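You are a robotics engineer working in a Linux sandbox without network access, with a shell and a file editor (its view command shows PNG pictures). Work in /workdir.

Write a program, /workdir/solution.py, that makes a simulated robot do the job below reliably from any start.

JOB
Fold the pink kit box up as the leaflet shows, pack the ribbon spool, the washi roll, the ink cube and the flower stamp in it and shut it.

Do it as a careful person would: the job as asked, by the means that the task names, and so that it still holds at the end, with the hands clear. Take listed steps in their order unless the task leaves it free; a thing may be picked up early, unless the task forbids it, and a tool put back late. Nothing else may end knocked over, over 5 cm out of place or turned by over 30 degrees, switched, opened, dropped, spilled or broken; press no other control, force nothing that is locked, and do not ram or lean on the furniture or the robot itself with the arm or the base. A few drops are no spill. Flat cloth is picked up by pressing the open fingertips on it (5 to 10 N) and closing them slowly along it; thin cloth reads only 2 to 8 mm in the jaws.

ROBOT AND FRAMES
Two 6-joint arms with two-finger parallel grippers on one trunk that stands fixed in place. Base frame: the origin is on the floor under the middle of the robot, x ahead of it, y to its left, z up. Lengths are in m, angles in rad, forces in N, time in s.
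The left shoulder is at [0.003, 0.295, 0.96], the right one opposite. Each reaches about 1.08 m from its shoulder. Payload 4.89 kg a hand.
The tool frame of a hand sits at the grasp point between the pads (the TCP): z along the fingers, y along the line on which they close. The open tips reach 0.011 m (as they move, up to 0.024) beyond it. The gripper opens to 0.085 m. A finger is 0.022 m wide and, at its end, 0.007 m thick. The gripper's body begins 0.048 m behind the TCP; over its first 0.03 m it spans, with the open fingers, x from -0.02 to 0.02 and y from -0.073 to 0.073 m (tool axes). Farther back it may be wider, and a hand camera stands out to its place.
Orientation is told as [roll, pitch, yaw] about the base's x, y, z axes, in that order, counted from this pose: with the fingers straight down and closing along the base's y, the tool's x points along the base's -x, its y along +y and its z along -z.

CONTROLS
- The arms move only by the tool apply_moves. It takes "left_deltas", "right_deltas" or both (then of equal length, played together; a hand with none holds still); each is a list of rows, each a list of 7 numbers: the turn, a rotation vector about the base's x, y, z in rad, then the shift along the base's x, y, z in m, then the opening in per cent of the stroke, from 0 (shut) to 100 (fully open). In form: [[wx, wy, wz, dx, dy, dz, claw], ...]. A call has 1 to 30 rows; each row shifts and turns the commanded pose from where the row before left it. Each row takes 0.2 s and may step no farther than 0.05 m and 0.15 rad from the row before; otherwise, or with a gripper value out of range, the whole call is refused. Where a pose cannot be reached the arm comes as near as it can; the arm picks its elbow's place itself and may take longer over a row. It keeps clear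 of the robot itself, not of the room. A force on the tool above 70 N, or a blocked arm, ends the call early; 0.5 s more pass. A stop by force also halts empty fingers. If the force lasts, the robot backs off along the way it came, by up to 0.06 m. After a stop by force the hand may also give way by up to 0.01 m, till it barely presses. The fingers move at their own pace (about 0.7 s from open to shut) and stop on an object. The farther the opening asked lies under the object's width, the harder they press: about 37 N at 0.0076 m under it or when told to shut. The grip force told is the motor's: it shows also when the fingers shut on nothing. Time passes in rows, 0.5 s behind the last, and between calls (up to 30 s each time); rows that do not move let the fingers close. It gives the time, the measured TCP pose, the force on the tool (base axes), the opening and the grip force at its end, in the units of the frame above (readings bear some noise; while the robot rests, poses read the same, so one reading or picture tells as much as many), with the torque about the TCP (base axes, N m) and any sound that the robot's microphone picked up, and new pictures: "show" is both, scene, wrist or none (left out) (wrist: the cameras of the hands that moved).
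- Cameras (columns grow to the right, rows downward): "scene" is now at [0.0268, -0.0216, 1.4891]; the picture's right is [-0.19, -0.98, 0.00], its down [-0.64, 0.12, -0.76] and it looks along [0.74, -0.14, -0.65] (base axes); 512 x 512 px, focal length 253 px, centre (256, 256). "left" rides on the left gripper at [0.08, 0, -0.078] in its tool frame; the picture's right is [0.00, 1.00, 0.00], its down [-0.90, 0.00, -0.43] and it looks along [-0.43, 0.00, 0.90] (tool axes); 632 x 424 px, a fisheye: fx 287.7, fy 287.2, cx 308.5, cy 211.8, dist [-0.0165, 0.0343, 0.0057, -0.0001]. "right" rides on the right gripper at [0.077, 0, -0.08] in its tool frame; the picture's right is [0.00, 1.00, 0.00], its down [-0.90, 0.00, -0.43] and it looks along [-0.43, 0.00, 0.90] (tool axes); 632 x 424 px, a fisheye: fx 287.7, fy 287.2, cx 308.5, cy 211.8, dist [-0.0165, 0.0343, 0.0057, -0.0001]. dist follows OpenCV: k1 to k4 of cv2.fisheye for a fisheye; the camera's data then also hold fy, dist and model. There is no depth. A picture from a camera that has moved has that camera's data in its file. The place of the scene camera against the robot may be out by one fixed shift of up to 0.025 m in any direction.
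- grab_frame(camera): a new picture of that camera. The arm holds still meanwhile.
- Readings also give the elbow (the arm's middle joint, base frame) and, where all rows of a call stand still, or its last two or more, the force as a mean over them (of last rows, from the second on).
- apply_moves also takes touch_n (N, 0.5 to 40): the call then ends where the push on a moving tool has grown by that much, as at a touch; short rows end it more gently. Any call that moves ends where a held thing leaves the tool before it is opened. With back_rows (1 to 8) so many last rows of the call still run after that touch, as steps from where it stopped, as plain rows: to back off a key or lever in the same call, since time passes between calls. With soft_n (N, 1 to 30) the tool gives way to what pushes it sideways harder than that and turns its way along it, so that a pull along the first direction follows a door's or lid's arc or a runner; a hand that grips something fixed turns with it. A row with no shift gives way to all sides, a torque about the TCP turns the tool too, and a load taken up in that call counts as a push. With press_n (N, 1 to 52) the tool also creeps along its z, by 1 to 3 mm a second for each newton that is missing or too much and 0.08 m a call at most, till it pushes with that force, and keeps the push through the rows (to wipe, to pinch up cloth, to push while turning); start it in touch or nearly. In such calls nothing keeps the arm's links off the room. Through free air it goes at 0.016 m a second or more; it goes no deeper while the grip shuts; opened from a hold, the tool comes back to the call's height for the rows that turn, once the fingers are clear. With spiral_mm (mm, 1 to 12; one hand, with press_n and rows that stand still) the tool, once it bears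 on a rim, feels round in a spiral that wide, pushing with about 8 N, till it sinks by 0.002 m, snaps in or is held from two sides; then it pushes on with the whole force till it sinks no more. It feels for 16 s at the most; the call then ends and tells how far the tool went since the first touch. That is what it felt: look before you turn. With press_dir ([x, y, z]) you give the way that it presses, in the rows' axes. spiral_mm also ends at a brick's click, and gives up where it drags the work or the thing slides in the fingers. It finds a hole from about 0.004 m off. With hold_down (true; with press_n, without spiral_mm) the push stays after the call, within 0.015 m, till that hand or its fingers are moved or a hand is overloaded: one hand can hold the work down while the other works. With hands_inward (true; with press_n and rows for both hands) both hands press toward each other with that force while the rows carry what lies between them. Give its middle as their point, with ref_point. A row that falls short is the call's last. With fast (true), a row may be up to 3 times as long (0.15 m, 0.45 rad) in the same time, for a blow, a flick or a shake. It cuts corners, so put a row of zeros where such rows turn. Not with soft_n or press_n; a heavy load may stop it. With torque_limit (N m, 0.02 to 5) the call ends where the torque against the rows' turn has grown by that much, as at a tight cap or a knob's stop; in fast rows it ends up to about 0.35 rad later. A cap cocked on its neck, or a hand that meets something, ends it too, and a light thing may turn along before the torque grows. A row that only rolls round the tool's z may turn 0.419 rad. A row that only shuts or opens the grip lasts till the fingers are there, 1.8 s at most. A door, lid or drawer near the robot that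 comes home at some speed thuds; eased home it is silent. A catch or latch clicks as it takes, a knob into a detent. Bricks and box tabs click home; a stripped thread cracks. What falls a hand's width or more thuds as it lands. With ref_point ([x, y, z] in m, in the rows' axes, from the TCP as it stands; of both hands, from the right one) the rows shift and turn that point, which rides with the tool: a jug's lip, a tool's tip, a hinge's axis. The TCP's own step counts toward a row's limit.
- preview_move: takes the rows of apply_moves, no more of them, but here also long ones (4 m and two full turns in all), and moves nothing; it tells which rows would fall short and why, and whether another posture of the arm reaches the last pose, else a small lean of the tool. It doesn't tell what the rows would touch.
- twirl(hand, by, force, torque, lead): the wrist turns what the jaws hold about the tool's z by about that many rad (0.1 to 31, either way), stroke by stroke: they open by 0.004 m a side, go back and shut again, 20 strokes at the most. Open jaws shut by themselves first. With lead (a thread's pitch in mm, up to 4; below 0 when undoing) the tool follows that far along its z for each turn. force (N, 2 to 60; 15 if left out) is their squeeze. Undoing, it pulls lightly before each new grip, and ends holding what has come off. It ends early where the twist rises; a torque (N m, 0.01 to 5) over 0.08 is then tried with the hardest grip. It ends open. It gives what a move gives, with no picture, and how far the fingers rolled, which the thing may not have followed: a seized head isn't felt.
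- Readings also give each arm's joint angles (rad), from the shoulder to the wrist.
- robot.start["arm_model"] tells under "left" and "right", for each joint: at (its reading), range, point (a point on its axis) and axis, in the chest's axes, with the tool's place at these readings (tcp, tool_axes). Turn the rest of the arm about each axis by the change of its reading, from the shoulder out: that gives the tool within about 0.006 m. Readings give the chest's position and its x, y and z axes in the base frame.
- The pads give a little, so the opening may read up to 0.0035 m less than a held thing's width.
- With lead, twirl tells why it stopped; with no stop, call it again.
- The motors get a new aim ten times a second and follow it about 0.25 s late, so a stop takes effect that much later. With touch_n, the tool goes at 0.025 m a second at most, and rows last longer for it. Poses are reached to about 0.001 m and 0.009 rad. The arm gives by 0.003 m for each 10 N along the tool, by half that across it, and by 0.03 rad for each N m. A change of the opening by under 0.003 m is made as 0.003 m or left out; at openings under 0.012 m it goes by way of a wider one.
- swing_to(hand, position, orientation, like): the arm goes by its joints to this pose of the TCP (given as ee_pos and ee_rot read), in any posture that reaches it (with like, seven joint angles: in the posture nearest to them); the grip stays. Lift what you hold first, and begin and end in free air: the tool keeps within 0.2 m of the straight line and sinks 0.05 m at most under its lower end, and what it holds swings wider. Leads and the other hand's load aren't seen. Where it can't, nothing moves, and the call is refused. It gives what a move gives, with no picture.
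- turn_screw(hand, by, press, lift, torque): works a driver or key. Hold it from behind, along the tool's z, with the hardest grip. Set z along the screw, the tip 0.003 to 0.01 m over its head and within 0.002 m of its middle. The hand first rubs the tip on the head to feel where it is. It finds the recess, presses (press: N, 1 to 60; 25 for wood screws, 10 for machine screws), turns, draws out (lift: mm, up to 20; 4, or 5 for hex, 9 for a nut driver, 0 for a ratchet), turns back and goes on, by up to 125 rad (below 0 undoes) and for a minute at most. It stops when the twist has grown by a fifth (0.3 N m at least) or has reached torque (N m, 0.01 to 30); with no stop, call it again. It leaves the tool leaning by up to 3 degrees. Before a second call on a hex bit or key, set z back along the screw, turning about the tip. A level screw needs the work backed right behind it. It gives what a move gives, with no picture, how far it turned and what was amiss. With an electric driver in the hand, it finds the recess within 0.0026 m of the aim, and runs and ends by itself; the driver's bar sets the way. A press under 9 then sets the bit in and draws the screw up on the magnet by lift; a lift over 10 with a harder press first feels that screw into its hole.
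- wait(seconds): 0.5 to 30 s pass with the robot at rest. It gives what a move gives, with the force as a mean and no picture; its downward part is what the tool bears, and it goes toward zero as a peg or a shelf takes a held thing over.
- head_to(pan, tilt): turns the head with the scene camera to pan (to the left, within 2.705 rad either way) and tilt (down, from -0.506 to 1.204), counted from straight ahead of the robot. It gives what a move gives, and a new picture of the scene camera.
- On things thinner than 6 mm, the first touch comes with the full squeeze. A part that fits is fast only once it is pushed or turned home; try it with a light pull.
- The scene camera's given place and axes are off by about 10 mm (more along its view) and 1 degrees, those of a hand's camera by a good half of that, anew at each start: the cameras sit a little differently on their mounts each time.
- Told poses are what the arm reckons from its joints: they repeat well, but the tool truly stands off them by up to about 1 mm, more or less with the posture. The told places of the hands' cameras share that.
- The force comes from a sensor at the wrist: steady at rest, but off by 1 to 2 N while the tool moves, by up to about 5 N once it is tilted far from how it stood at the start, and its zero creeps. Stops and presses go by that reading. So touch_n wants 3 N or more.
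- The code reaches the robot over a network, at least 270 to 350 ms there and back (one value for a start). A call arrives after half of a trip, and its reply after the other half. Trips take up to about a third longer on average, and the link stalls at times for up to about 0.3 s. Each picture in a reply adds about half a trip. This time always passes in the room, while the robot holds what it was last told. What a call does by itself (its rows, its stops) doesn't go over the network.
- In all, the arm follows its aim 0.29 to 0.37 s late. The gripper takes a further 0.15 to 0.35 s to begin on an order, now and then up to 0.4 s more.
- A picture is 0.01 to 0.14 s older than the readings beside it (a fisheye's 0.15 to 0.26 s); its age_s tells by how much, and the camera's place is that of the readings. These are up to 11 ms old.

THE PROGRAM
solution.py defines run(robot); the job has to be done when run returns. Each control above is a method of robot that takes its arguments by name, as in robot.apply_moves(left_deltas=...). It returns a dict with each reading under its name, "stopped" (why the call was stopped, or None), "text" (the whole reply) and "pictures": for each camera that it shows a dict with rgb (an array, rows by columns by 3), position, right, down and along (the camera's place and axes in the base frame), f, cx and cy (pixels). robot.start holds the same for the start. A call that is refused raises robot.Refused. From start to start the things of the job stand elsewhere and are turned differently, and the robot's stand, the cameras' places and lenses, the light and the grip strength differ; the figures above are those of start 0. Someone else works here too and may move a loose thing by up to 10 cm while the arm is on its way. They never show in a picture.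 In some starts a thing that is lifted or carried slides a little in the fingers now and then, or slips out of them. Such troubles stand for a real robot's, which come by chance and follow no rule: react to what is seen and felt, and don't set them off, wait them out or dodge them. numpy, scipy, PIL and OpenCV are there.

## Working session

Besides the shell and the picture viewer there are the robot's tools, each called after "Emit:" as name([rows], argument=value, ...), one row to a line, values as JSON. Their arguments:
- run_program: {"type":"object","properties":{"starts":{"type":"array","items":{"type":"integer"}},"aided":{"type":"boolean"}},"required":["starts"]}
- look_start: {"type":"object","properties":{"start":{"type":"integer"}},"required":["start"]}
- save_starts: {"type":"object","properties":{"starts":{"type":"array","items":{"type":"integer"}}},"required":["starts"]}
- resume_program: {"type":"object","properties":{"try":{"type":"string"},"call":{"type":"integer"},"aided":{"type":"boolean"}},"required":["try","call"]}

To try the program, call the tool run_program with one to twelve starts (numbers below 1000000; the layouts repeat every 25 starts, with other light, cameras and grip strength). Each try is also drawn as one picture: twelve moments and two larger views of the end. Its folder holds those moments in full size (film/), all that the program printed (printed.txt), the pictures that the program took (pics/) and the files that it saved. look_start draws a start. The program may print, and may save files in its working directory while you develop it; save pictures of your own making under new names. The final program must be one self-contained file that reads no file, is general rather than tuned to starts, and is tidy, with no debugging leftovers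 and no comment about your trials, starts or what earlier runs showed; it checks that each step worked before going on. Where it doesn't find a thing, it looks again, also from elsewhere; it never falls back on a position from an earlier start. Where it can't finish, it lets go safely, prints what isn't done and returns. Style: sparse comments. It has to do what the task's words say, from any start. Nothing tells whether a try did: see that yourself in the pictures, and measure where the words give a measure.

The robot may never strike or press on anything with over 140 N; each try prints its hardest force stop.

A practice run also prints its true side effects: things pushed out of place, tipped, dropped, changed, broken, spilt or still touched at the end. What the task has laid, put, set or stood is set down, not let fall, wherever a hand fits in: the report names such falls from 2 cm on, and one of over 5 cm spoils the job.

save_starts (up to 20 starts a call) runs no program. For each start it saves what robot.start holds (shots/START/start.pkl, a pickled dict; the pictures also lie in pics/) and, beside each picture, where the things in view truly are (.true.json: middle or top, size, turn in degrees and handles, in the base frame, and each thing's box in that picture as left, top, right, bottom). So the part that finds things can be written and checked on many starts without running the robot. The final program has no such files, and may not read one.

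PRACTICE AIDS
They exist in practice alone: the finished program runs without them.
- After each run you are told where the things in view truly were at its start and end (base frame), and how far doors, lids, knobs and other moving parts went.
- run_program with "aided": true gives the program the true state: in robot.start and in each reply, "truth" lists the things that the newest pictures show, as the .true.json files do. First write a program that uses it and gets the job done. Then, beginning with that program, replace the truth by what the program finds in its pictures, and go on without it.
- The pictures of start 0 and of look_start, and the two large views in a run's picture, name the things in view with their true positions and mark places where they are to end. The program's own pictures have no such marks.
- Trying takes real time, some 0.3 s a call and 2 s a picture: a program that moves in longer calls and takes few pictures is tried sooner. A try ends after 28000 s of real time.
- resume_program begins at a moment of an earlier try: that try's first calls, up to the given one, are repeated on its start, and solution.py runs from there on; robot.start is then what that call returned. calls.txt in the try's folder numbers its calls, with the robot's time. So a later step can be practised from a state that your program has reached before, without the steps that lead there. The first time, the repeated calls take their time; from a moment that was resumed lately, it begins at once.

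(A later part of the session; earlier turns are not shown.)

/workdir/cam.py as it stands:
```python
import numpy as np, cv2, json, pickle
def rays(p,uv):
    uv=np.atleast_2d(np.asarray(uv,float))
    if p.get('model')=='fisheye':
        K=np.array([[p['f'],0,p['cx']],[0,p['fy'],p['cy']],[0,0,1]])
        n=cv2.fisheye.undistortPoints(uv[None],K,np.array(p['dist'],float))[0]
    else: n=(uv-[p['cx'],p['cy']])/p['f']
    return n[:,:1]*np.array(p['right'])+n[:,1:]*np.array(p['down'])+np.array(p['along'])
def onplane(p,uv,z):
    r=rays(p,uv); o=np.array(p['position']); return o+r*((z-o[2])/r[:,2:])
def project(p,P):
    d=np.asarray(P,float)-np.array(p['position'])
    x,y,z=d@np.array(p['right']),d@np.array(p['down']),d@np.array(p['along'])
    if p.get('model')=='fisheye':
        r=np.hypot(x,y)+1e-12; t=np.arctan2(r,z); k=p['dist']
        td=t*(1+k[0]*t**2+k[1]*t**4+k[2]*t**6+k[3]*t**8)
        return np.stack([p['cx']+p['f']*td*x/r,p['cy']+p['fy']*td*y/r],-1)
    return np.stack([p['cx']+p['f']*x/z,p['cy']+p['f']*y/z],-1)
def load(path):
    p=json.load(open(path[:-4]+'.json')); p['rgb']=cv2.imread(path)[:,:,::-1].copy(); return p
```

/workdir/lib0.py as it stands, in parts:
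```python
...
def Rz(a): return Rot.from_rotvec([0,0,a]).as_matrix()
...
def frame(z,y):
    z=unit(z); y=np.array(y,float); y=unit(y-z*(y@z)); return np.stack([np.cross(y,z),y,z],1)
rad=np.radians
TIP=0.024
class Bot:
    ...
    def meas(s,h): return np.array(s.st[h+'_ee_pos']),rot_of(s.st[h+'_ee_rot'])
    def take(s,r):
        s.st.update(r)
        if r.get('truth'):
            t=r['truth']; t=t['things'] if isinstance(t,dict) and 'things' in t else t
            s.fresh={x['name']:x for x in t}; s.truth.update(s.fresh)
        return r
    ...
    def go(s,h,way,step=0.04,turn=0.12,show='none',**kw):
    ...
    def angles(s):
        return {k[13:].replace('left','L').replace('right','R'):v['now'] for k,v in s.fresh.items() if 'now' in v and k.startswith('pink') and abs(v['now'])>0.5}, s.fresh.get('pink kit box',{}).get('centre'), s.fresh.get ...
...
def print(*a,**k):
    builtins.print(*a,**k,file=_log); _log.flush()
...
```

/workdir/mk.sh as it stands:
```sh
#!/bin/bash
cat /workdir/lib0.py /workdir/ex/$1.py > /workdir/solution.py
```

View /workdir/v.png

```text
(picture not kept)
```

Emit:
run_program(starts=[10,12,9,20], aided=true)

```text
start 10: the program ran to its end; ended at 23 s after 11 calls; force stops 0; side effects: kit box is still touched; picture: runs/007_start10/film.png
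truly, at the start (base frame, m): pink kit box middle [0.774, -0.039, 0.741], turned 6.0 degrees; ribbon spool middle [0.708, -0.409, 0.754], turned 121.0 degrees; pink kit box inside top [0.774, -0.038, 0.743], turned 6.0 degrees; washi roll middle [0.672, -0.342, 0.752], turned 121.0 degrees; ink cube middle [0.784, -0.368, 0.754], turned 116.0 degrees; flower stamp middle [0.749, -0.303, 0.754], turned 116.0 degrees; goods tray middle [0.728, -0.355, 0.746], turned 118.0 degrees; pink kit box left back ear middle [0.66, 0.04, 0.741], turned to 0.0 degrees (shut 90.0, open 0.0); pink kit box left side middle [0.669, -0.05, 0.741], turned to -0.0 degrees (shut 90.0, open 0.0); pink kit box left lid wing middle [0.662, 0.129, 0.741], turned to 0.0 degrees (shut 90.0, open 0.0); pink kit box back wall middle [0.765, 0.051, 0.741], turned to -0.0 degrees (shut 90.0, open 0.0); pink kit box left front ear middle [0.678, -0.142, 0.741], turned to -0.0 degrees (shut 90.0, open 0.0); pink kit box lid middle [0.757, 0.136, 0.741], turned to -0.0 degrees (shut 90.0, open 0.0); pink kit box inner wall middle [0.788, -0.184, 0.741], turned to 0.0 degrees (shut 90.0, open 0.0); pink kit box lid flap middle [0.749, 0.216, 0.741], turned to 0.0 degrees (shut 90.0, open 0.0); pink kit box front wall middle [0.783, -0.13, 0.741], turned to -0.0 degrees (shut 90.0, open 0.0)
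truly, at the end (base frame, m): pink kit box middle [0.775, -0.039, 0.741], turned 6.0 degrees; pink kit box inside top [0.775, -0.038, 0.743], turned 6.0 degrees; washi roll middle [0.672, -0.342, 0.752], turned 121.0 degrees; ink cube middle [0.784, -0.368, 0.754], turned 116.0 degrees; flower stamp middle [0.749, -0.303, 0.754], turned 116.0 degrees; pink kit box left side middle [0.67, -0.05, 0.742], turned to 0.5 degrees (shut 90.0, open 0.0); pink kit box front wall middle [0.784, -0.13, 0.741], turned to 0.0 degrees (shut 90.0, open 0.0); pink kit box left back ear middle [0.661, 0.04, 0.742], turned to 0.0 degrees (shut 90.0, open 0.0); pink kit box wall top middle [0.787, -0.157, 0.742], turned to -0.0 degrees (shut 90.0, open 0.0); pink kit box right side middle [0.88, -0.029, 0.741], turned to 0.0 degrees (shut 90.0, open 0.0); pink kit box right front ear middle [0.889, -0.121, 0.742], turned to 0.0 degrees (shut 90.0, open 0.0); pink kit box inner wall middle [0.789, -0.184, 0.742], turned to -0.0 degrees (shut 90.0, open 0.0); pink kit box left front ear middle [0.679, -0.142, 0.742], turned to 0.0 degrees (shut 90.0, open 0.0); pink kit box back wall middle [0.766, 0.051, 0.741], turned to 0.0 degrees (shut 90.0, open 0.0); pink kit box right back ear middle [0.871, 0.061, 0.741], turned to 0.0 degrees (shut 90.0, open 0.0); pink kit box left lid wing middle [0.663, 0.13, 0.742], turned to -0.0 degrees (shut 90.0, open 0.0)
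truly, parts that move: pink kit box left back ear turns from 90 (shut) to 0 (open) degrees: 0 at the start, 0 to 0 on the way, 0 at the end; pink kit box left side turns from 90 (shut) to 0 (open) degrees: -0 at the start, -0 to 4.4 on the way, 0.5 at the end; pink kit box left lid wing turns from 90 (shut) to 0 (open) degrees: 0 at the start, 0 to 0 on the way, -0 at the end; pink kit box back wall turns from 90 (shut) to 0 (open) degrees: -0 at the start, -0 to -0 on the way, 0 at the end; pink kit box left front ear turns from 90 (shut) to 0 (open) degrees: -0 at the start, -0 to -0 on the way, 0 at the end; pink kit box lid turns from 90 (shut) to 0 (open) degrees: -0 at the start, -0 to -0 on the way, -0 at the end; pink kit box inner wall turns from 90 (shut) to 0 (open) degrees: 0 at the start, 0 to 0 on the way, -0 at the end; pink kit box lid flap turns from 90 (shut) to 0 (open) degrees: 0 at the start, 0 to 0 on the way, 0 at the end

start 12: the program ran to its end; ended at 24 s after 11 calls; force stops 0; side effects: kit box is still touched; picture: runs/007_start12/film.png
truly, at the start (base frame, m): pink kit box middle [0.76, -0.028, 0.741], turned -8.0 degrees; ribbon spool middle [0.84, -0.351, 0.754], turned -171.0 degrees; pink kit box inside top [0.76, -0.027, 0.743], turned -8.0 degrees; washi roll middle [0.764, -0.359, 0.752], turned -171.0 degrees; ink cube middle [0.83, -0.266, 0.754], turned -176.0 degrees; flower stamp middle [0.757, -0.274, 0.754], turned -176.0 degrees; pink kit box left back ear middle [0.668, 0.075, 0.741], turned to 0.0 degrees (shut 90.0, open 0.0); pink kit box left lid wing middle [0.69, 0.162, 0.741], turned to 0.0 degrees (shut 90.0, open 0.0); pink kit box left side middle [0.655, -0.014, 0.741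], turned to -0.0 degrees (shut 90.0, open 0.0); pink kit box back wall middle [0.772, 0.062, 0.741], turned to -0.0 degrees (shut 90.0, open 0.0); pink kit box lid middle [0.784, 0.146, 0.741], turned to -0.0 degrees (shut 90.0, open 0.0); pink kit box left front ear middle [0.643, -0.106, 0.741], turned to -0.0 degrees (shut 90.0, open 0.0); pink kit box lid flap middle [0.795, 0.226, 0.741], turned to 0.0 degrees (shut 90.0, open 0.0); pink kit box inner wall middle [0.74, -0.172, 0.741], turned to 0.0 degrees (shut 90.0, open 0.0); pink kit box wall top middle [0.744, -0.146, 0.741], turned to -0.0 degrees (shut 90.0, open 0.0); goods tray middle [0.797, -0.312, 0.746], turned -174.0 degrees
truly, at the end (base frame, m): pink kit box middle [0.762, -0.029, 0.741], turned -8.0 degrees; ribbon spool middle [0.84, -0.351, 0.754], turned -171.0 degrees; pink kit box inside top [0.762, -0.027, 0.743], turned -8.0 degrees; washi roll middle [0.764, -0.359, 0.752], turned -171.0 degrees; ink cube middle [0.83, -0.266, 0.754], turned -176.0 degrees; flower stamp middle [0.757, -0.274, 0.754], turned -176.0 degrees; pink kit box left side middle [0.657, -0.014, 0.741], turned to 0.0 degrees (shut 90.0, open 0.0); pink kit box front wall middle [0.749, -0.118, 0.741], turned to 0.0 degrees (shut 90.0, open 0.0); pink kit box left back ear middle [0.669, 0.075, 0.741], turned to 0.0 degrees (shut 90.0, open 0.0); pink kit box wall top middle [0.746, -0.146, 0.742], turned to -0.0 degrees (shut 90.0, open 0.0); pink kit box right side middle [0.866, -0.043, 0.741], turned to 0.0 degrees (shut 90.0, open 0.0); pink kit box right front ear middle [0.854, -0.134, 0.742], turned to 0.0 degrees (shut 90.0, open 0.0); pink kit box inner wall middle [0.742, -0.172, 0.742], turned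 to -0.0 degrees (shut 90.0, open 0.0); pink kit box back wall middle [0.774, 0.061, 0.741], turned to 0.0 degrees (shut 90.0, open 0.0); pink kit box left front ear middle [0.645, -0.106, 0.742], turned to 0.0 degrees (shut 90.0, open 0.0); pink kit box right back ear middle [0.878, 0.046, 0.742], turned to 0.0 degrees (shut 90.0, open 0.0)
truly, parts that move: pink kit box left back ear turns from 90 (shut) to 0 (open) degrees: 0 at the start, 0 to 0 on the way, 0 at the end; pink kit box left lid wing turns from 90 (shut) to 0 (open) degrees: 0 at the start, 0 to 0 on the way, 0 at the end; pink kit box left side turns from 90 (shut) to 0 (open) degrees: -0 at the start, -0 to 8 on the way, 0 at the end; pink kit box back wall turns from 90 (shut) to 0 (open) degrees: -0 at the start, -0 to -0 on the way, 0 at the end; pink kit box lid turns from 90 (shut) to 0 (open) degrees: -0 at the start, -0 to -0 on the way, -0 at the end; pink kit box left front ear turns from 90 (shut) to 0 (open) degrees: -0 at the start, -0 to -0 on the way, 0 at the end; pink kit box lid flap turns from 90 (shut) to 0 (open) degrees: 0 at the start, 0 to 0 on the way, 0 at the end; pink kit box inner wall turns from 90 (shut) to 0 (open) degrees: 0 at the start, 0 to 0 on the way, -0 at the end

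start 9: the program ran to its end; ended at 25 s after 11 calls; force stops 0; side effects: kit box is still touched; picture: runs/007_start9/film.png
truly, at the start (base frame, m): pink kit box middle [0.721, -0.096, 0.741], turned -16.0 degrees; ribbon spool middle [0.916, -0.493, 0.754], turned 177.0 degrees; pink kit box inside top [0.721, -0.095, 0.743], turned -16.0 degrees; washi roll middle [0.841, -0.486, 0.752], turned 177.0 degrees; ink cube middle [0.925, -0.407, 0.754], turned 172.0 degrees; flower stamp middle [0.851, -0.4, 0.754], turned 172.0 degrees; pink kit box left back ear middle [0.643, 0.019, 0.741], turned to 0.0 degrees (shut 90.0, open 0.0); pink kit box left side middle [0.619, -0.068, 0.741], turned to -0.0 degrees (shut 90.0, open 0.0); pink kit box left lid wing middle [0.677, 0.102, 0.741], turned to 0.0 degrees (shut 90.0, open 0.0); pink kit box back wall middle [0.745, -0.009, 0.741], turned to -0.0 degrees (shut 90.0, open 0.0); pink kit box left front ear middle [0.594, -0.157, 0.741], turned to -0.0 degrees (shut 90.0, open 0.0); pink kit box lid middle [0.768, 0.074, 0.741], turned to -0.0 degrees (shut 90.0, open 0.0); pink kit box lid flap middle [0.79, 0.152, 0.741], turned to 0.0 degrees (shut 90.0, open 0.0); pink kit box inner wall middle [0.682, -0.236, 0.741], turned to 0.0 degrees (shut 90.0, open 0.0); pink kit box front wall middle [0.697, -0.184, 0.741], turned to -0.0 degrees (shut 90.0, open 0.0); pink kit box wall top middle [0.689, -0.21, 0.741], turned to -0.0 degrees (shut 90.0, open 0.0)
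truly, at the end (base frame, m): pink kit box middle [0.722, -0.096, 0.741], turned -16.0 degrees; ribbon spool middle [0.916, -0.493, 0.754], turned 177.0 degrees; pink kit box inside top [0.722, -0.095, 0.743], turned -16.0 degrees; ink cube middle [0.925, -0.407, 0.754], turned 172.0 degrees; flower stamp middle [0.851, -0.4, 0.754], turned 172.0 degrees; pink kit box left side middle [0.62, -0.068, 0.741], turned to 0.0 degrees (shut 90.0, open 0.0); pink kit box front wall middle [0.697, -0.184, 0.741], turned to 0.0 degrees (shut 90.0, open 0.0); pink kit box left back ear middle [0.644, 0.019, 0.741], turned to 0.0 degrees (shut 90.0, open 0.0); pink kit box wall top middle [0.69, -0.21, 0.742], turned to -0.0 degrees (shut 90.0, open 0.0); pink kit box right side middle [0.824, -0.125, 0.741], turned to 0.0 degrees (shut 90.0, open 0.0); pink kit box back wall middle [0.746, -0.009, 0.741], turned to 0.0 degrees (shut 90.0, open 0.0); pink kit box inner wall middle [0.683, -0.236, 0.742], turned to -0.0 degrees (shut 90.0, open 0.0); pink kit box left front ear middle [0.595, -0.157, 0.742], turned to 0.0 degrees (shut 90.0, open 0.0); pink kit box right back ear middle [0.848, -0.038, 0.742], turned to 0.0 degrees (shut 90.0, open 0.0); pink kit box left lid wing middle [0.678, 0.102, 0.742], turned to -0.0 degrees (shut 90.0, open 0.0); pink kit box lid middle [0.769, 0.074, 0.742], turned to -0.0 degrees (shut 90.0, open 0.0)
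truly, parts that move: pink kit box left back ear turns from 90 (shut) to 0 (open) degrees: 0 at the start, 0 to 0 on the way, 0 at the end; pink kit box left side turns from 90 (shut) to 0 (open) degrees: -0 at the start, -0 to 12.9 on the way, 0 at the end; pink kit box left lid wing turns from 90 (shut) to 0 (open) degrees: 0 at the start, 0 to 0 on the way, -0 at the end; pink kit box back wall turns from 90 (shut) to 0 (open) degrees: -0 at the start, -0 to -0 on the way, 0 at the end; pink kit box left front ear turns from 90 (shut) to 0 (open) degrees: -0 at the start, -0 to -0 on the way, 0 at the end; pink kit box lid turns from 90 (shut) to 0 (open) degrees: -0 at the start, -0 to -0 on the way, -0 at the end; pink kit box lid flap turns from 90 (shut) to 0 (open) degrees: 0 at the start, 0 to 0 on the way, 0 at the end; pink kit box inner wall turns from 90 (shut) to 0 (open) degrees: 0 at the start, 0 to 0 on the way, -0 at the end

start 20: the program ran to its end; ended at 26 s after 11 calls; force stops 0; side effects: kit box is still touched; picture: runs/007_start20/film.png
truly, at the start (base frame, m): pink kit box middle [0.817, -0.006, 0.741], turned -15.0 degrees; ribbon spool middle [0.902, -0.388, 0.754], turned -133.0 degrees; pink kit box inside top [0.817, -0.004, 0.743], turned -15.0 degrees; washi roll middle [0.847, -0.441, 0.752], turned -133.0 degrees; ink cube middle [0.842, -0.326, 0.754], turned -139.0 degrees; flower stamp middle [0.789, -0.377, 0.754], turned -139.0 degrees; pink kit box left side middle [0.715, 0.022, 0.741], turned to -0.0 degrees (shut 90.0, open 0.0); pink kit box left back ear middle [0.739, 0.109, 0.741], turned to 0.0 degrees (shut 90.0, open 0.0); pink kit box left front ear middle [0.691, -0.067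, 0.741], turned to -0.0 degrees (shut 90.0, open 0.0); pink kit box left lid wing middle [0.773, 0.192, 0.741], turned to 0.0 degrees (shut 90.0, open 0.0); pink kit box back wall middle [0.841, 0.082, 0.741], turned to -0.0 degrees (shut 90.0, open 0.0); pink kit box front wall middle [0.793, -0.094, 0.741], turned to -0.0 degrees (shut 90.0, open 0.0); pink kit box wall top middle [0.786, -0.12, 0.741], turned to -0.0 degrees (shut 90.0, open 0.0); pink kit box inner wall middle [0.778, -0.146, 0.741], turned to 0.0 degrees (shut 90.0, open 0.0); pink kit box lid middle [0.863, 0.164, 0.741], turned to -0.0 degrees (shut 90.0, open 0.0)
truly, at the end (base frame, m): pink kit box middle [0.818, -0.006, 0.741], turned -15.0 degrees; pink kit box inside top [0.819, -0.005, 0.743], turned -15.0 degrees; pink kit box left side middle [0.717, 0.022, 0.744], turned to 6.6 degrees (shut 90.0, open 0.0); pink kit box front wall middle [0.794, -0.094, 0.741], turned to 0.0 degrees (shut 90.0, open 0.0); pink kit box left back ear middle [0.741, 0.109, 0.744], turned to 0.0 degrees (shut 90.0, open 0.0); pink kit box wall top middle [0.787, -0.12, 0.742], turned to -0.0 degrees (shut 90.0, open 0.0); pink kit box right side middle [0.92, -0.034, 0.741], turned to 0.0 degrees (shut 90.0, open 0.0); pink kit box back wall middle [0.842, 0.081, 0.741], turned to 0.0 degrees (shut 90.0, open 0.0); pink kit box inner wall middle [0.78, -0.146, 0.742], turned to -0.0 degrees (shut 90.0, open 0.0); pink kit box left front ear middle [0.692, -0.068, 0.744], turned to 0.0 degrees (shut 90.0, open 0.0); pink kit box right back ear middle [0.944, 0.053, 0.741], turned to 0.0 degrees (shut 90.0, open 0.0); pink kit box left lid wing middle [0.774, 0.192, 0.742], turned to -0.0 degrees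 (shut 90.0, open 0.0); pink kit box lid middle [0.865, 0.164, 0.742], turned to -0.0 degrees (shut 90.0, open 0.0); pink kit box right lid wing middle [0.957, 0.141, 0.742], turned to 0.0 degrees (shut 90.0, open 0.0); pink kit box lid flap middle [0.886, 0.242, 0.742], turned to -0.0 degrees (shut 90.0, open 0.0); pink baby t-shirt middle [1.141, -0.012, 0.77], its own corners (two of the hem, then the upper outer ends) [[1.081, -0.048, 0.742], [1.122, -0.027, 0.741], [1.217, -0.062, 0.744], [1.098, 0.079, 0.741]], the middle of its top edge [1.216, 0.032, 0.749], 24% lying open
truly, parts that move: pink kit box left side turns from 90 (shut) to 0 (open) degrees: -0 at the start, -0 to 20.3 on the way, 6.6 at the end; pink kit box left back ear turns from 90 (shut) to 0 (open) degrees: 0 at the start, 0 to 0 on the way, 0 at the end; pink kit box left front ear turns from 90 (shut) to 0 (open) degrees: -0 at the start, -0 to -0 on the way, 0 at the end; pink kit box left lid wing turns from 90 (shut) to 0 (open) degrees: 0 at the start, 0 to 0 on the way, -0 at the end; pink kit box back wall turns from 90 (shut) to 0 (open) degrees: -0 at the start, -0 to -0 on the way, 0 at the end; pink kit box front wall turns from 90 (shut) to 0 (open) degrees: -0 at the start, -0 to -0 on the way, 0 at the end; pink kit box wall top turns from 90 (shut) to 0 (open) degrees: -0 at the start, -0 to -0 on the way, -0 at the end; pink kit box inner wall turns from 90 (shut) to 0 (open) degrees: 0 at the start, 0 to 0 on the way, -0 at the end
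```

```bash
cd /workdir; for s in 10 12 9 20; do echo == $s; cat runs/007_start$s/log.txt; done
```

```text
== 10
  short right [-0.3  0.4 -3.1]
down t 8.6 pt [-135.    19.9    3.2] F [-0.  -0.3 -0.1] {}
  STOP left stopped in row 10 (left hand): the force on the tool changed
touch t 11.3 pt [-134.4   20.2   -0. ] F [-1.   0.3  1.8] {}
in t 13.3 pt [-129.4   20.2   -0. ] F [-6.5  1.8  2.8] {}
lift3 t 14.6 pt [-129.1   20.3    1.1] F [-6.   0.9 -0.5] {'L side': 1.7}
lift6 t 16.1 pt [-128.6   20.3    3.2] F [-5.7  1.  -1.3] {'L side': 4.4}
lift10 t 17.6 pt [-126.    19.9    8. ] F [-0.3  0.  -0.5] {}
lift15 t 19.3 pt [-125.4   19.8   12.3] F [-0.1  0.2 -0.7] {}
lift22 t 21.0 pt [-123.5   19.2   17.9] F [-0.6 -0.  -0.5] {}
lift30 t 22.8 pt [-120.8   19.9   23.6] F [-0.2 -0.1 -0.6] {}
== 12
  short right [-0.8  0.3 -2.9]
down t 8.8 pt [-134.8   19.9    3.5] F [ 0.2 -0.3  0.4] {}
  STOP left stopped in row 7 (left hand): the force on the tool changed 
touch t 11.0 pt [-135.3   20.     0.9] F [-0.   0.2  1.5] {}
in t 13.3 pt [-128.2   20.2    0.7] F [-10.9   1.7   4. ] {}
lift3 t 14.8 pt [-127.8   20.2    2.5] F [-6.8  0.8 -0.1] {'L side': 1.9}
  short left [-2.7  0.8 -1.7]
lift6 t 16.4 pt [-127.8   20.4    4.2] F [-6.6  0.6 -0.1] {'L side': 4.2}
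lift10 t 18.0 pt [-126.8   20.4    7.2] F [-6.7  0.5 -1.5] {'L side': 8.0}
lift15 t 19.8 pt [-123.4   20.3   13.5] F [-0.2 -0.4  0.4] {}
lift22 t 21.7 pt [-121.4   20.1   18.8] F [-0.3 -0.2  0. ] {}
lift30 t 23.8 pt [-119.    20.3   25.2] F [-0.2 -0.6  0.9] {}
== 9
  short right [ 0.5 -0.9 -3. ]
down t 9.8 pt [-134.7   19.9    2.3] F [ 0.5 -0.3  0.7] {}
  STOP left stopped in row 9 (left hand): the force on the tool changed 
touch t 12.4 pt [-134.5   19.9    0.3] F [-0.7 -0.2  2.6] {}
in t 14.2 pt [-128.8   20.3    0.2] F [-6.9  1.2  3.6] {}
lift3 t 15.6 pt [-128.5   20.4    1.5] F [-7.2  0.   0.3] {'L side': 1.4}
lift6 t 17.1 pt [-128.4   20.4    3.5] F [-4.4  2.  -1.1] {'L side': 4.1}
lift10 t 18.7 pt [-127.7   20.7    6.5] F [-6.1  2.1 -0.5] {'L side': 7.7}
lift15 t 20.5 pt [-126.6   20.5   10.8] F [-6.6  2.3 -2.1] {'L side': 12.9}
lift22 t 22.2 pt [-122.9   19.6   18.1] F [ 0.1  0.1 -0.4] {}
lift30 t 24.4 pt [-120.3   20.1   24.2] F [-0.1 -0.   0.2] {}
== 20
  short right [ 0.1 -0.2 -3.7]
down t 10.4 pt [-134.    19.5    2.9] F [ 0.5 -0.5  0.5] {}
  STOP left stopped in row 9 (left hand): the force on the tool changed 
touch t 13.1 pt [-133.9   20.5    0.6] F [0.1 0.  1.7] {}
in t 15.2 pt [-128.    19.9    0.4] F [-8.7  1.5  3. ] {}
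  short left [-2.6  0.3 -1.8]
lift3 t 16.6 pt [-127.6   19.8    1.6] F [-7.4  2.  -0.9] {'L side': 1.2}
lift6 t 18.3 pt [-127.2   19.6    4.3] F [-6.7  1.7 -1.1] {'L side': 4.7}
  short left [-2.7  0.4 -1.9]
lift10 t 19.9 pt [-127.1   19.8    7.2] F [-5.6  1.3 -1.5] {'L side': 8.2}
  short left [-2.5  0.2 -1.8]
lift15 t 21.7 pt [-125.9   19.7   11.4] F [-6.2  1.8 -2.3] {'L side': 13.3}
  short left [-2.5  0.1 -1.7]
lift22 t 23.6 pt [-124.    19.6   17. ] F [-6.8  2.  -1.8] {'L side': 20.3}
lift30 t 25.6 pt [-119.    19.1   24.8] F [ 0.4 -0.8  0.1] {'L side': 6.6}
```

```bash
cd /workdir; python3 - <<'E'
from cam import *
s=0.004
X,Y=np.meshgrid(np.arange(1.35,0.35,-s),np.arange(0.95,-0.85,-s),indexing='ij')
P=np.stack([X,Y,np.full_like(X,0.74)],-1)
T=[]
for k in range(25):
    p=load(f'shots/{k}/pics/000_scene.png'); uv=project(p,P).astype(np.float32)
    im=cv2.remap(p['rgb'],uv[...,0],uv[...,1],cv2.INTER_LINEAR); im=np.clip(im*(150/im.mean())**0.8,0,255).astype(np.uint8).copy()
    px=lambda x,y:(int((0.95-y)/s),int((1.35-x)/s))
    for y in (0.42,-0.42): cv2.circle(im,px(0.06,y),int(0.92/s),(0,0,255),1)
    cv2.line(im,px(0.6,1),px(0.6,-1),(0,255,0),1); cv2.line(im,px(0.3,0),px(1.4,0),(0,255,0),1)
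    cv2.putText(im,str(k),(5,25),0,0.9,(0,0,0),2)
    T.append(im)
cv2.imwrite('v.png',np.vstack([np.hstack(T[i*5:i*5+5]) for i in range(5)])[:,:,::-1])
E
```

```text
(no output)
```

View /workdir/v.png

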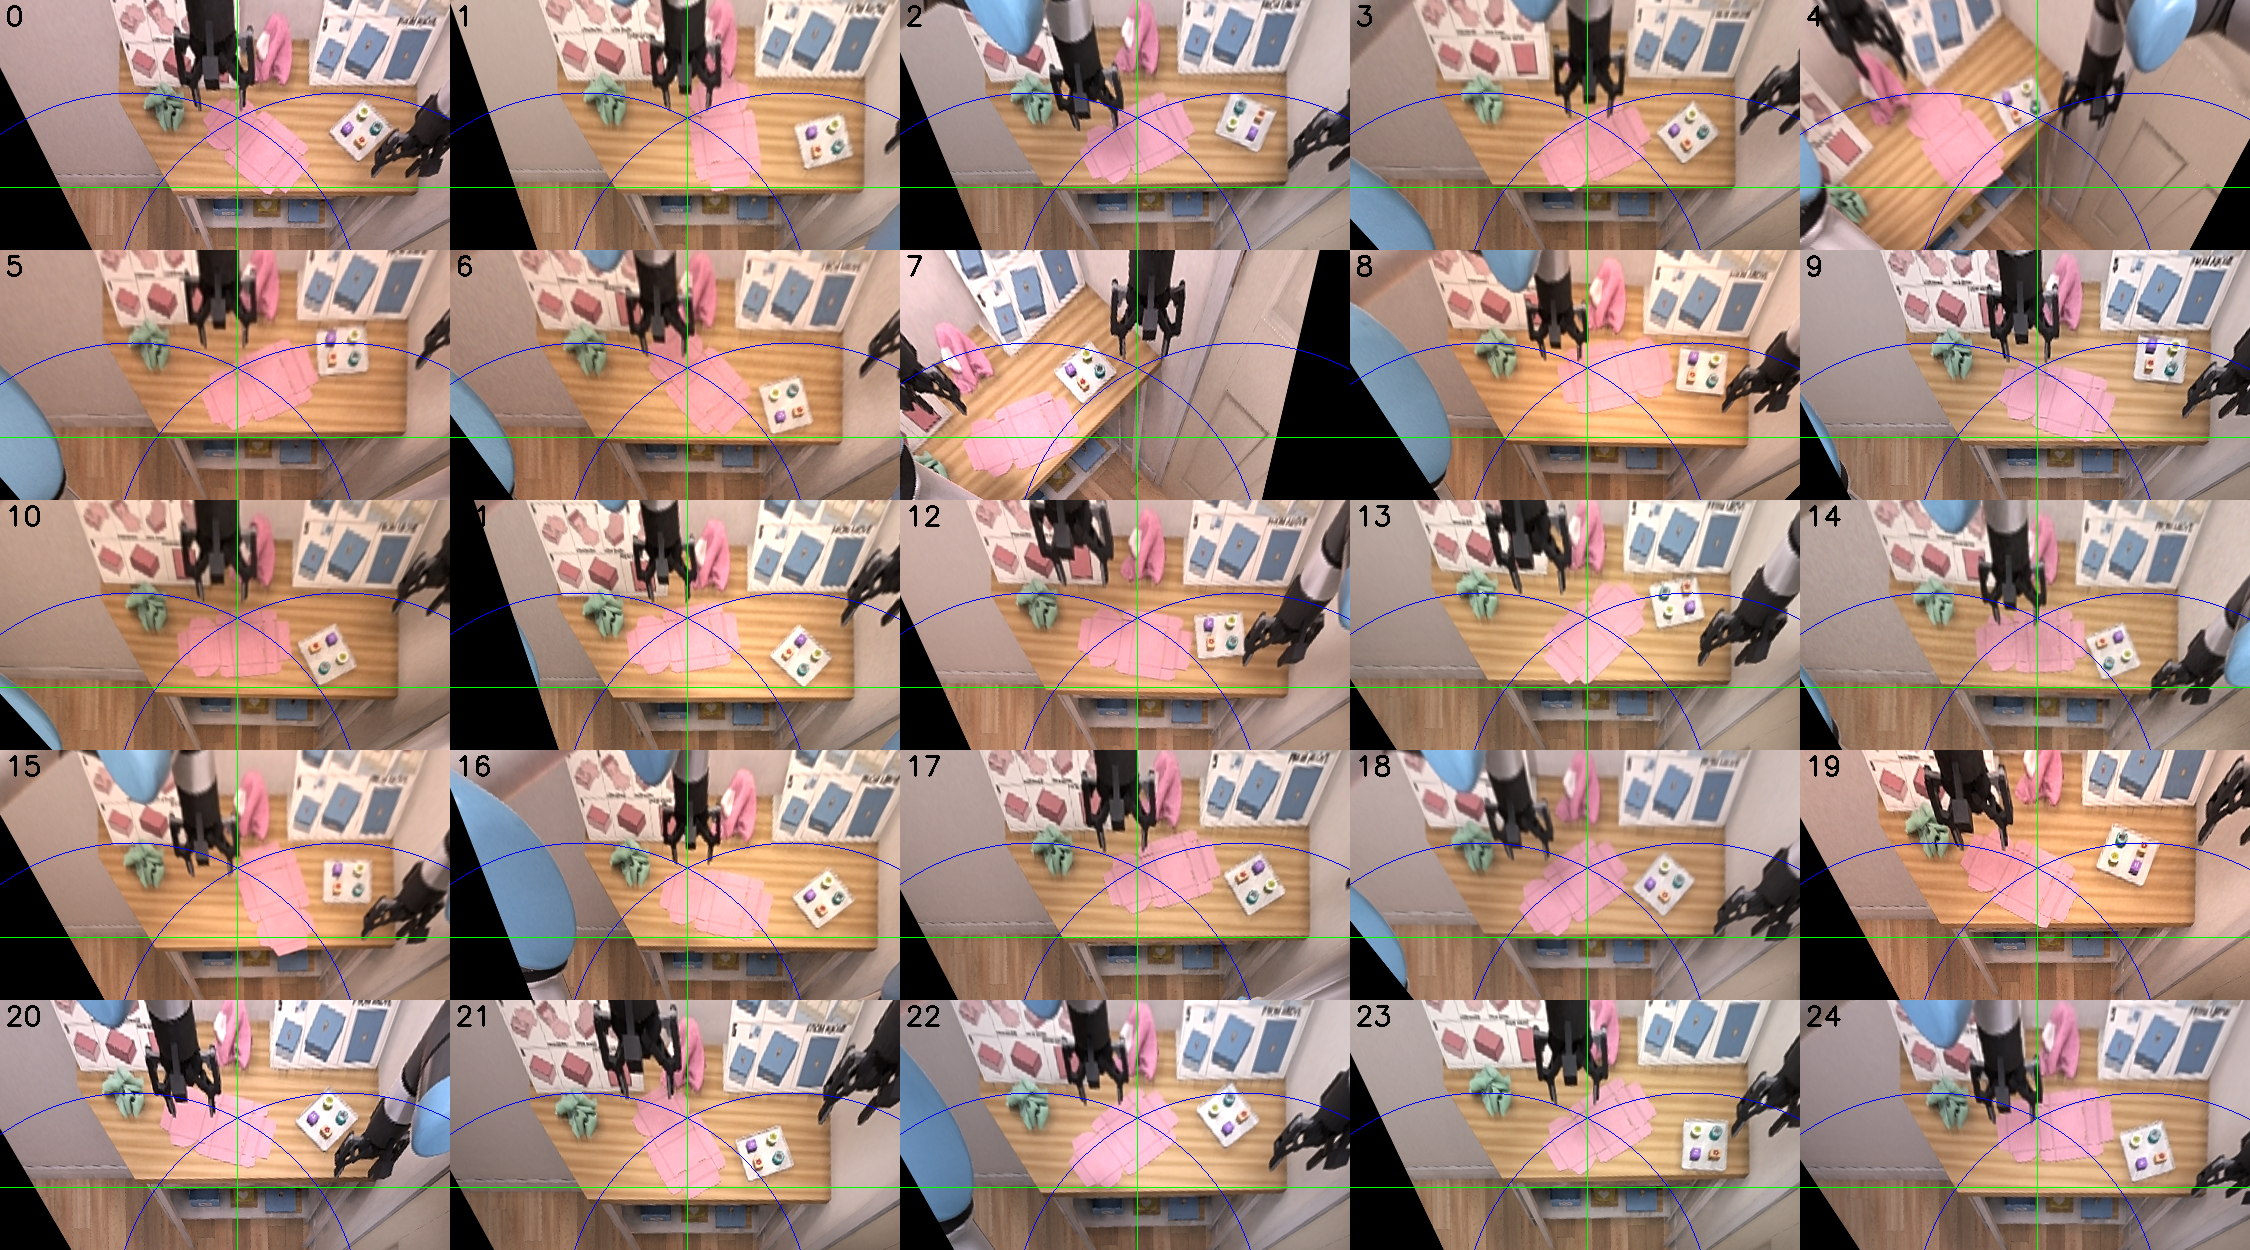

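```bash
cd /workdir; cat >> lib0.py <<'E'
import os,re
_m=re.search(r'start(\d+)',os.getcwd()); START=int(_m.group(1)) if _m else -1
def tipz(w): return np.interp(w,[0,0.02,0.04,0.06,0.085],[0.024,0.0238,0.0222,0.0188,0.011])
E
cat > ex/e4.py <<'E'
def run(robot):
    print(os.getcwd(),START)
    b=Bot(robot)
    B=b.truth['pink kit box']; c=np.array(B['centre'][:2]+[0.74]); Q=Rz(rad(B['yaw']))
    V=START//25
    def pose(tip,z,y,off=(0,0,TIP)):
        R=Q@frame(z,y); return c+Q@np.array(tip)/1000-R@np.array(off),R
    def rep(tag,h):
        p,R=b.meas(h); print(tag,'t',b.st['time'],'pt',(Q.T@(p+R@np.array(off)-c)*1000).round(1),'F',(Q.T@b.st[h+'_wrist_force']).round(1),b.st[h+'_gripper_width'],b.angles())
    zr=[0.6,0.35,-1]
    b.go('left',[pose([-20,0,100],zr,[-1,0,0])+(0,),pose([-20,0,8],zr,[-1,0,0])])
    r=b.go('left',[b.cmd['left']],press_n=30,hold_down=True,press_dir=[0,0,-1])
    w=0.045
    zl=[-0.12,0,-1]; yl=[-1,0,0]; off=(0,-w/2,tipz(w)); cl=w/0.00085
    P=lambda x,z:pose([x,0,z],zl,yl,off)
    b.go('right',[P(135,150)+(cl,),P(135,4)]); rep('down','right')
    r=b.go('right',[P(135,-5)],step=0.0007,touch_n=3); rep('touch','right')
    p,R=b.meas('right'); z0=(p+R@np.array(off)-c)[2]*1000+0.2
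    I=5.5
    b.go('right',[P(129.8-I,z0)],step=0.003); rep('in','right')
    A=lambda a,I:P(81.6+(48.2-I)*np.cos(rad(a)),z0+(48.2-I)*np.sin(rad(a))+1.0*np.sin(rad(a)))
    b.go('right',[A(a,I) for a in range(4,49,4)],step=0.005,show='wrist'); rep('lift','right')
    b.go('right',[A(48,-8),P(135,8)],step=0.01,show='wrist'); rep('rel','right')
    def push(a,hold=0):
        # face at x so that the top corner is at angle a
        x=81.6+48.2*np.cos(rad(a))+1.4*np.sin(rad(a))-0.12*(47-28) if a<83 else 81.6+1.4+(28-1.4)/np.tan(rad(a))
        b.go('right',[P(x,28)],step=0.005,show='wrist'); rep('push%d'%a,'right')
        if hold: b.take(robot.wait(seconds=hold)); rep('held','right')
        b.go('right',[P(x+20,28)],step=0.01,show='wrist'); rep('back','right')
    if V==0:
        for a in (70,90,105,115,125): push(a)
        for t in (5,15):
            b.take(robot.wait(seconds=t)); b.take(robot.grab_frame(camera='right')); rep('wait','right')
    if V==1:
        push(90); push(90); push(90,10); push(90)
        b.take(robot.wait(seconds=10)); b.take(robot.grab_frame(camera='right')); rep('wait','right')
E
./mk.sh e4
```

```text
(no output)
```

Emit:
run_program(starts=[1,26], aided=true)

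```text
start 1: the program ran to its end; ended at 62 s after 21 calls; force stops 0; side effects: kit box is still touched; picture: runs/008_start1/film.png
truly, at the start (base frame, m): pink kit box middle [0.742, -0.148, 0.742], turned -82.0 degrees; ribbon spool middle [0.8, -0.561, 0.754], turned -162.0 degrees; pink kit box inside top [0.744, -0.148, 0.743], turned -82.0 degrees; washi roll middle [0.726, -0.581, 0.752], turned -162.0 degrees; ink cube middle [0.777, -0.478, 0.754], turned -167.0 degrees; flower stamp middle [0.706, -0.498, 0.754], turned -167.0 degrees; pink kit box left front ear middle [0.636, -0.056, 0.742], turned to -0.0 degrees (shut 90.0, open 0.0); pink kit box inner wall middle [0.598, -0.168, 0.742], turned to 0.0 degrees (shut 90.0, open 0.0); pink kit box wall top middle [0.625, -0.164, 0.742], turned to 0.0 degrees (shut 90.0, open 0.0); pink kit box front wall middle [0.652, -0.16, 0.742], turned to -0.0 degrees (shut 90.0, open 0.0); pink kit box left side middle [0.728, -0.043, 0.742], turned to 0.0 degrees (shut 90.0, open 0.0); pink kit box left back ear middle [0.817, -0.031, 0.741], turned to 0.0 degrees (shut 90.0, open 0.0); pink kit box right front ear middle [0.665, -0.265, 0.742], turned to -0.0 degrees (shut 90.0, open 0.0); pink kit box back wall middle [0.832, -0.136, 0.742], turned to 0.2 degrees (shut 90.0, open 0.0); pink kit box right side middle [0.756, -0.253, 0.742], turned to -0.0 degrees (shut 90.0, open 0.0); goods tray middle [0.752, -0.53, 0.746], turned -165.0 degrees
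truly, at the end (base frame, m): pink kit box middle [0.743, -0.149, 0.741], turned -82.0 degrees; ribbon spool middle [0.8, -0.561, 0.754], turned -162.0 degrees; pink kit box inside top [0.745, -0.148, 0.743], turned -82.0 degrees; washi roll middle [0.726, -0.581, 0.752], turned -162.0 degrees; ink cube middle [0.777, -0.478, 0.754], turned -167.0 degrees; flower stamp middle [0.706, -0.498, 0.754], turned -167.0 degrees; pink kit box right side middle [0.757, -0.253, 0.743], turned to 4.8 degrees (shut 90.0, open 0.0); pink kit box left side middle [0.729, -0.044, 0.741], turned to 0.1 degrees (shut 90.0, open 0.0); pink kit box front wall middle [0.653, -0.161, 0.742], turned to 0.0 degrees (shut 90.0, open 0.0); pink kit box back wall middle [0.833, -0.136, 0.742], turned to 0.3 degrees (shut 90.0, open 0.0); pink kit box right front ear middle [0.666, -0.266, 0.743], turned to 0.0 degrees (shut 90.0, open 0.0); pink kit box right back ear middle [0.847, -0.241, 0.743], turned to 0.0 degrees (shut 90.0, open 0.0); pink kit box left front ear middle [0.637, -0.057, 0.742], turned to 0.0 degrees (shut 90.0, open 0.0); pink kit box wall top middle [0.626, -0.165, 0.742], turned to -0.0 degrees (shut 90.0, open 0.0); pink kit box left back ear middle [0.818, -0.032, 0.742], turned to 0.1 degrees (shut 90.0, open 0.0); pink kit box inner wall middle [0.599, -0.168, 0.742], turned to -0.0 degrees (shut 90.0, open 0.0)
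truly, parts that move: pink kit box left front ear turns from 90 (shut) to 0 (open) degrees: -0 at the start, -0 to -0 on the way, 0 at the end; pink kit box inner wall turns from 90 (shut) to 0 (open) degrees: 0 at the start, 0 to 0 on the way, -0 at the end; pink kit box wall top turns from 90 (shut) to 0 (open) degrees: 0 at the start, 0 to 0 on the way, -0 at the end; pink kit box front wall turns from 90 (shut) to 0 (open) degrees: -0 at the start, -0 to -0 on the way, 0 at the end; pink kit box left side turns from 90 (shut) to 0 (open) degrees: 0 at the start, 0 to 0.1 on the way, 0.1 at the end; pink kit box left back ear turns from 90 (shut) to 0 (open) degrees: 0 at the start, 0 to 0.1 on the way, 0.1 at the end; pink kit box right front ear turns from 90 (shut) to 0 (open) degrees: -0 at the start, -0 to -0 on the way, 0 at the end; pink kit box back wall turns from 90 (shut) to 0 (open) degrees: 0.2 at the start, 0.2 to 0.3 on the way, 0.3 at the end

start 26: the program ran to its end; ended at 58 s after 18 calls; force stops 0; side effects: kit box is still touched; kit box right side is still touched; picture: runs/008_start26/film.png
truly, at the start (base frame, m): pink kit box middle [0.742, -0.148, 0.742], turned -82.0 degrees; ribbon spool middle [0.8, -0.561, 0.754], turned -162.0 degrees; pink kit box inside top [0.744, -0.148, 0.743], turned -82.0 degrees; washi roll middle [0.726, -0.581, 0.752], turned -162.0 degrees; ink cube middle [0.777, -0.478, 0.754], turned -167.0 degrees; flower stamp middle [0.706, -0.498, 0.754], turned -167.0 degrees; pink kit box left front ear middle [0.636, -0.056, 0.742], turned to -0.0 degrees (shut 90.0, open 0.0); pink kit box inner wall middle [0.598, -0.168, 0.742], turned to 0.0 degrees (shut 90.0,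 open 0.0); pink kit box wall top middle [0.625, -0.164, 0.742], turned to 0.0 degrees (shut 90.0, open 0.0); pink kit box front wall middle [0.652, -0.16, 0.742], turned to -0.0 degrees (shut 90.0, open 0.0); pink kit box left side middle [0.728, -0.043, 0.742], turned to 0.0 degrees (shut 90.0, open 0.0); pink kit box right front ear middle [0.665, -0.265, 0.742], turned to -0.0 degrees (shut 90.0, open 0.0); goods tray middle [0.752, -0.53, 0.746], turned -165.0 degrees; pink kit box left back ear middle [0.817, -0.031, 0.741], turned to 0.0 degrees (shut 90.0, open 0.0); pink kit box right side middle [0.756, -0.253, 0.742], turned to -0.0 degrees (shut 90.0, open 0.0); pink kit box back wall middle [0.832, -0.136, 0.742], turned to 0.2 degrees (shut 90.0, open 0.0)
truly, at the end (base frame, m): pink kit box middle [0.743, -0.148, 0.741], turned -82.0 degrees; ribbon spool middle [0.8, -0.561, 0.754], turned -162.0 degrees; pink kit box inside top [0.744, -0.148, 0.743], turned -82.0 degrees; washi roll middle [0.726, -0.581, 0.752], turned -162.0 degrees; ink cube middle [0.777, -0.478, 0.754], turned -167.0 degrees; flower stamp middle [0.706, -0.498, 0.754], turned -167.0 degrees; pink kit box right side middle [0.755, -0.239, 0.763], turned to 64.3 degrees (shut 90.0, open 0.0); pink kit box left side middle [0.728, -0.043, 0.742], turned to 0.1 degrees (shut 90.0, open 0.0); pink kit box front wall middle [0.653, -0.161, 0.742], turned to 0.0 degrees (shut 90.0, open 0.0); pink kit box right front ear middle [0.664, -0.252, 0.763], turned to -0.0 degrees (shut 90.0, open 0.0); pink kit box right back ear middle [0.845, -0.227, 0.763], turned to 0.0 degrees (shut 90.0, open 0.0); pink kit box back wall middle [0.833, -0.136, 0.742], turned to 0.3 degrees (shut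 90.0, open 0.0); pink kit box left front ear middle [0.637, -0.056, 0.742], turned to 0.0 degrees (shut 90.0, open 0.0); pink kit box wall top middle [0.626, -0.164, 0.742], turned to -0.0 degrees (shut 90.0, open 0.0); pink kit box left back ear middle [0.818, -0.031, 0.742], turned to 0.1 degrees (shut 90.0, open 0.0); pink kit box inner wall middle [0.599, -0.168, 0.742], turned to -0.0 degrees (shut 90.0, open 0.0)
truly, parts that move: pink kit box left front ear turns from 90 (shut) to 0 (open) degrees: -0 at the start, -0 to -0 on the way, 0 at the end; pink kit box inner wall turns from 90 (shut) to 0 (open) degrees: 0 at the start, 0 to 0 on the way, -0 at the end; pink kit box wall top turns from 90 (shut) to 0 (open) degrees: 0 at the start, 0 to 0 on the way, -0 at the end; pink kit box front wall turns from 90 (shut) to 0 (open) degrees: -0 at the start, -0 to -0 on the way, 0 at the end; pink kit box left side turns from 90 (shut) to 0 (open) degrees: 0 at the start, 0 to 0.1 on the way, 0.1 at the end; pink kit box right front ear turns from 90 (shut) to 0 (open) degrees: -0 at the start, -0 to -0 on the way, -0 at the end; pink kit box left back ear turns from 90 (shut) to 0 (open) degrees: 0 at the start, 0 to 0.1 on the way, 0.1 at the end; pink kit box right side turns from 90 (shut) to 0 (open) degrees: -0 at the start, -0 to 89 on the way, 64.3 at the end
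```

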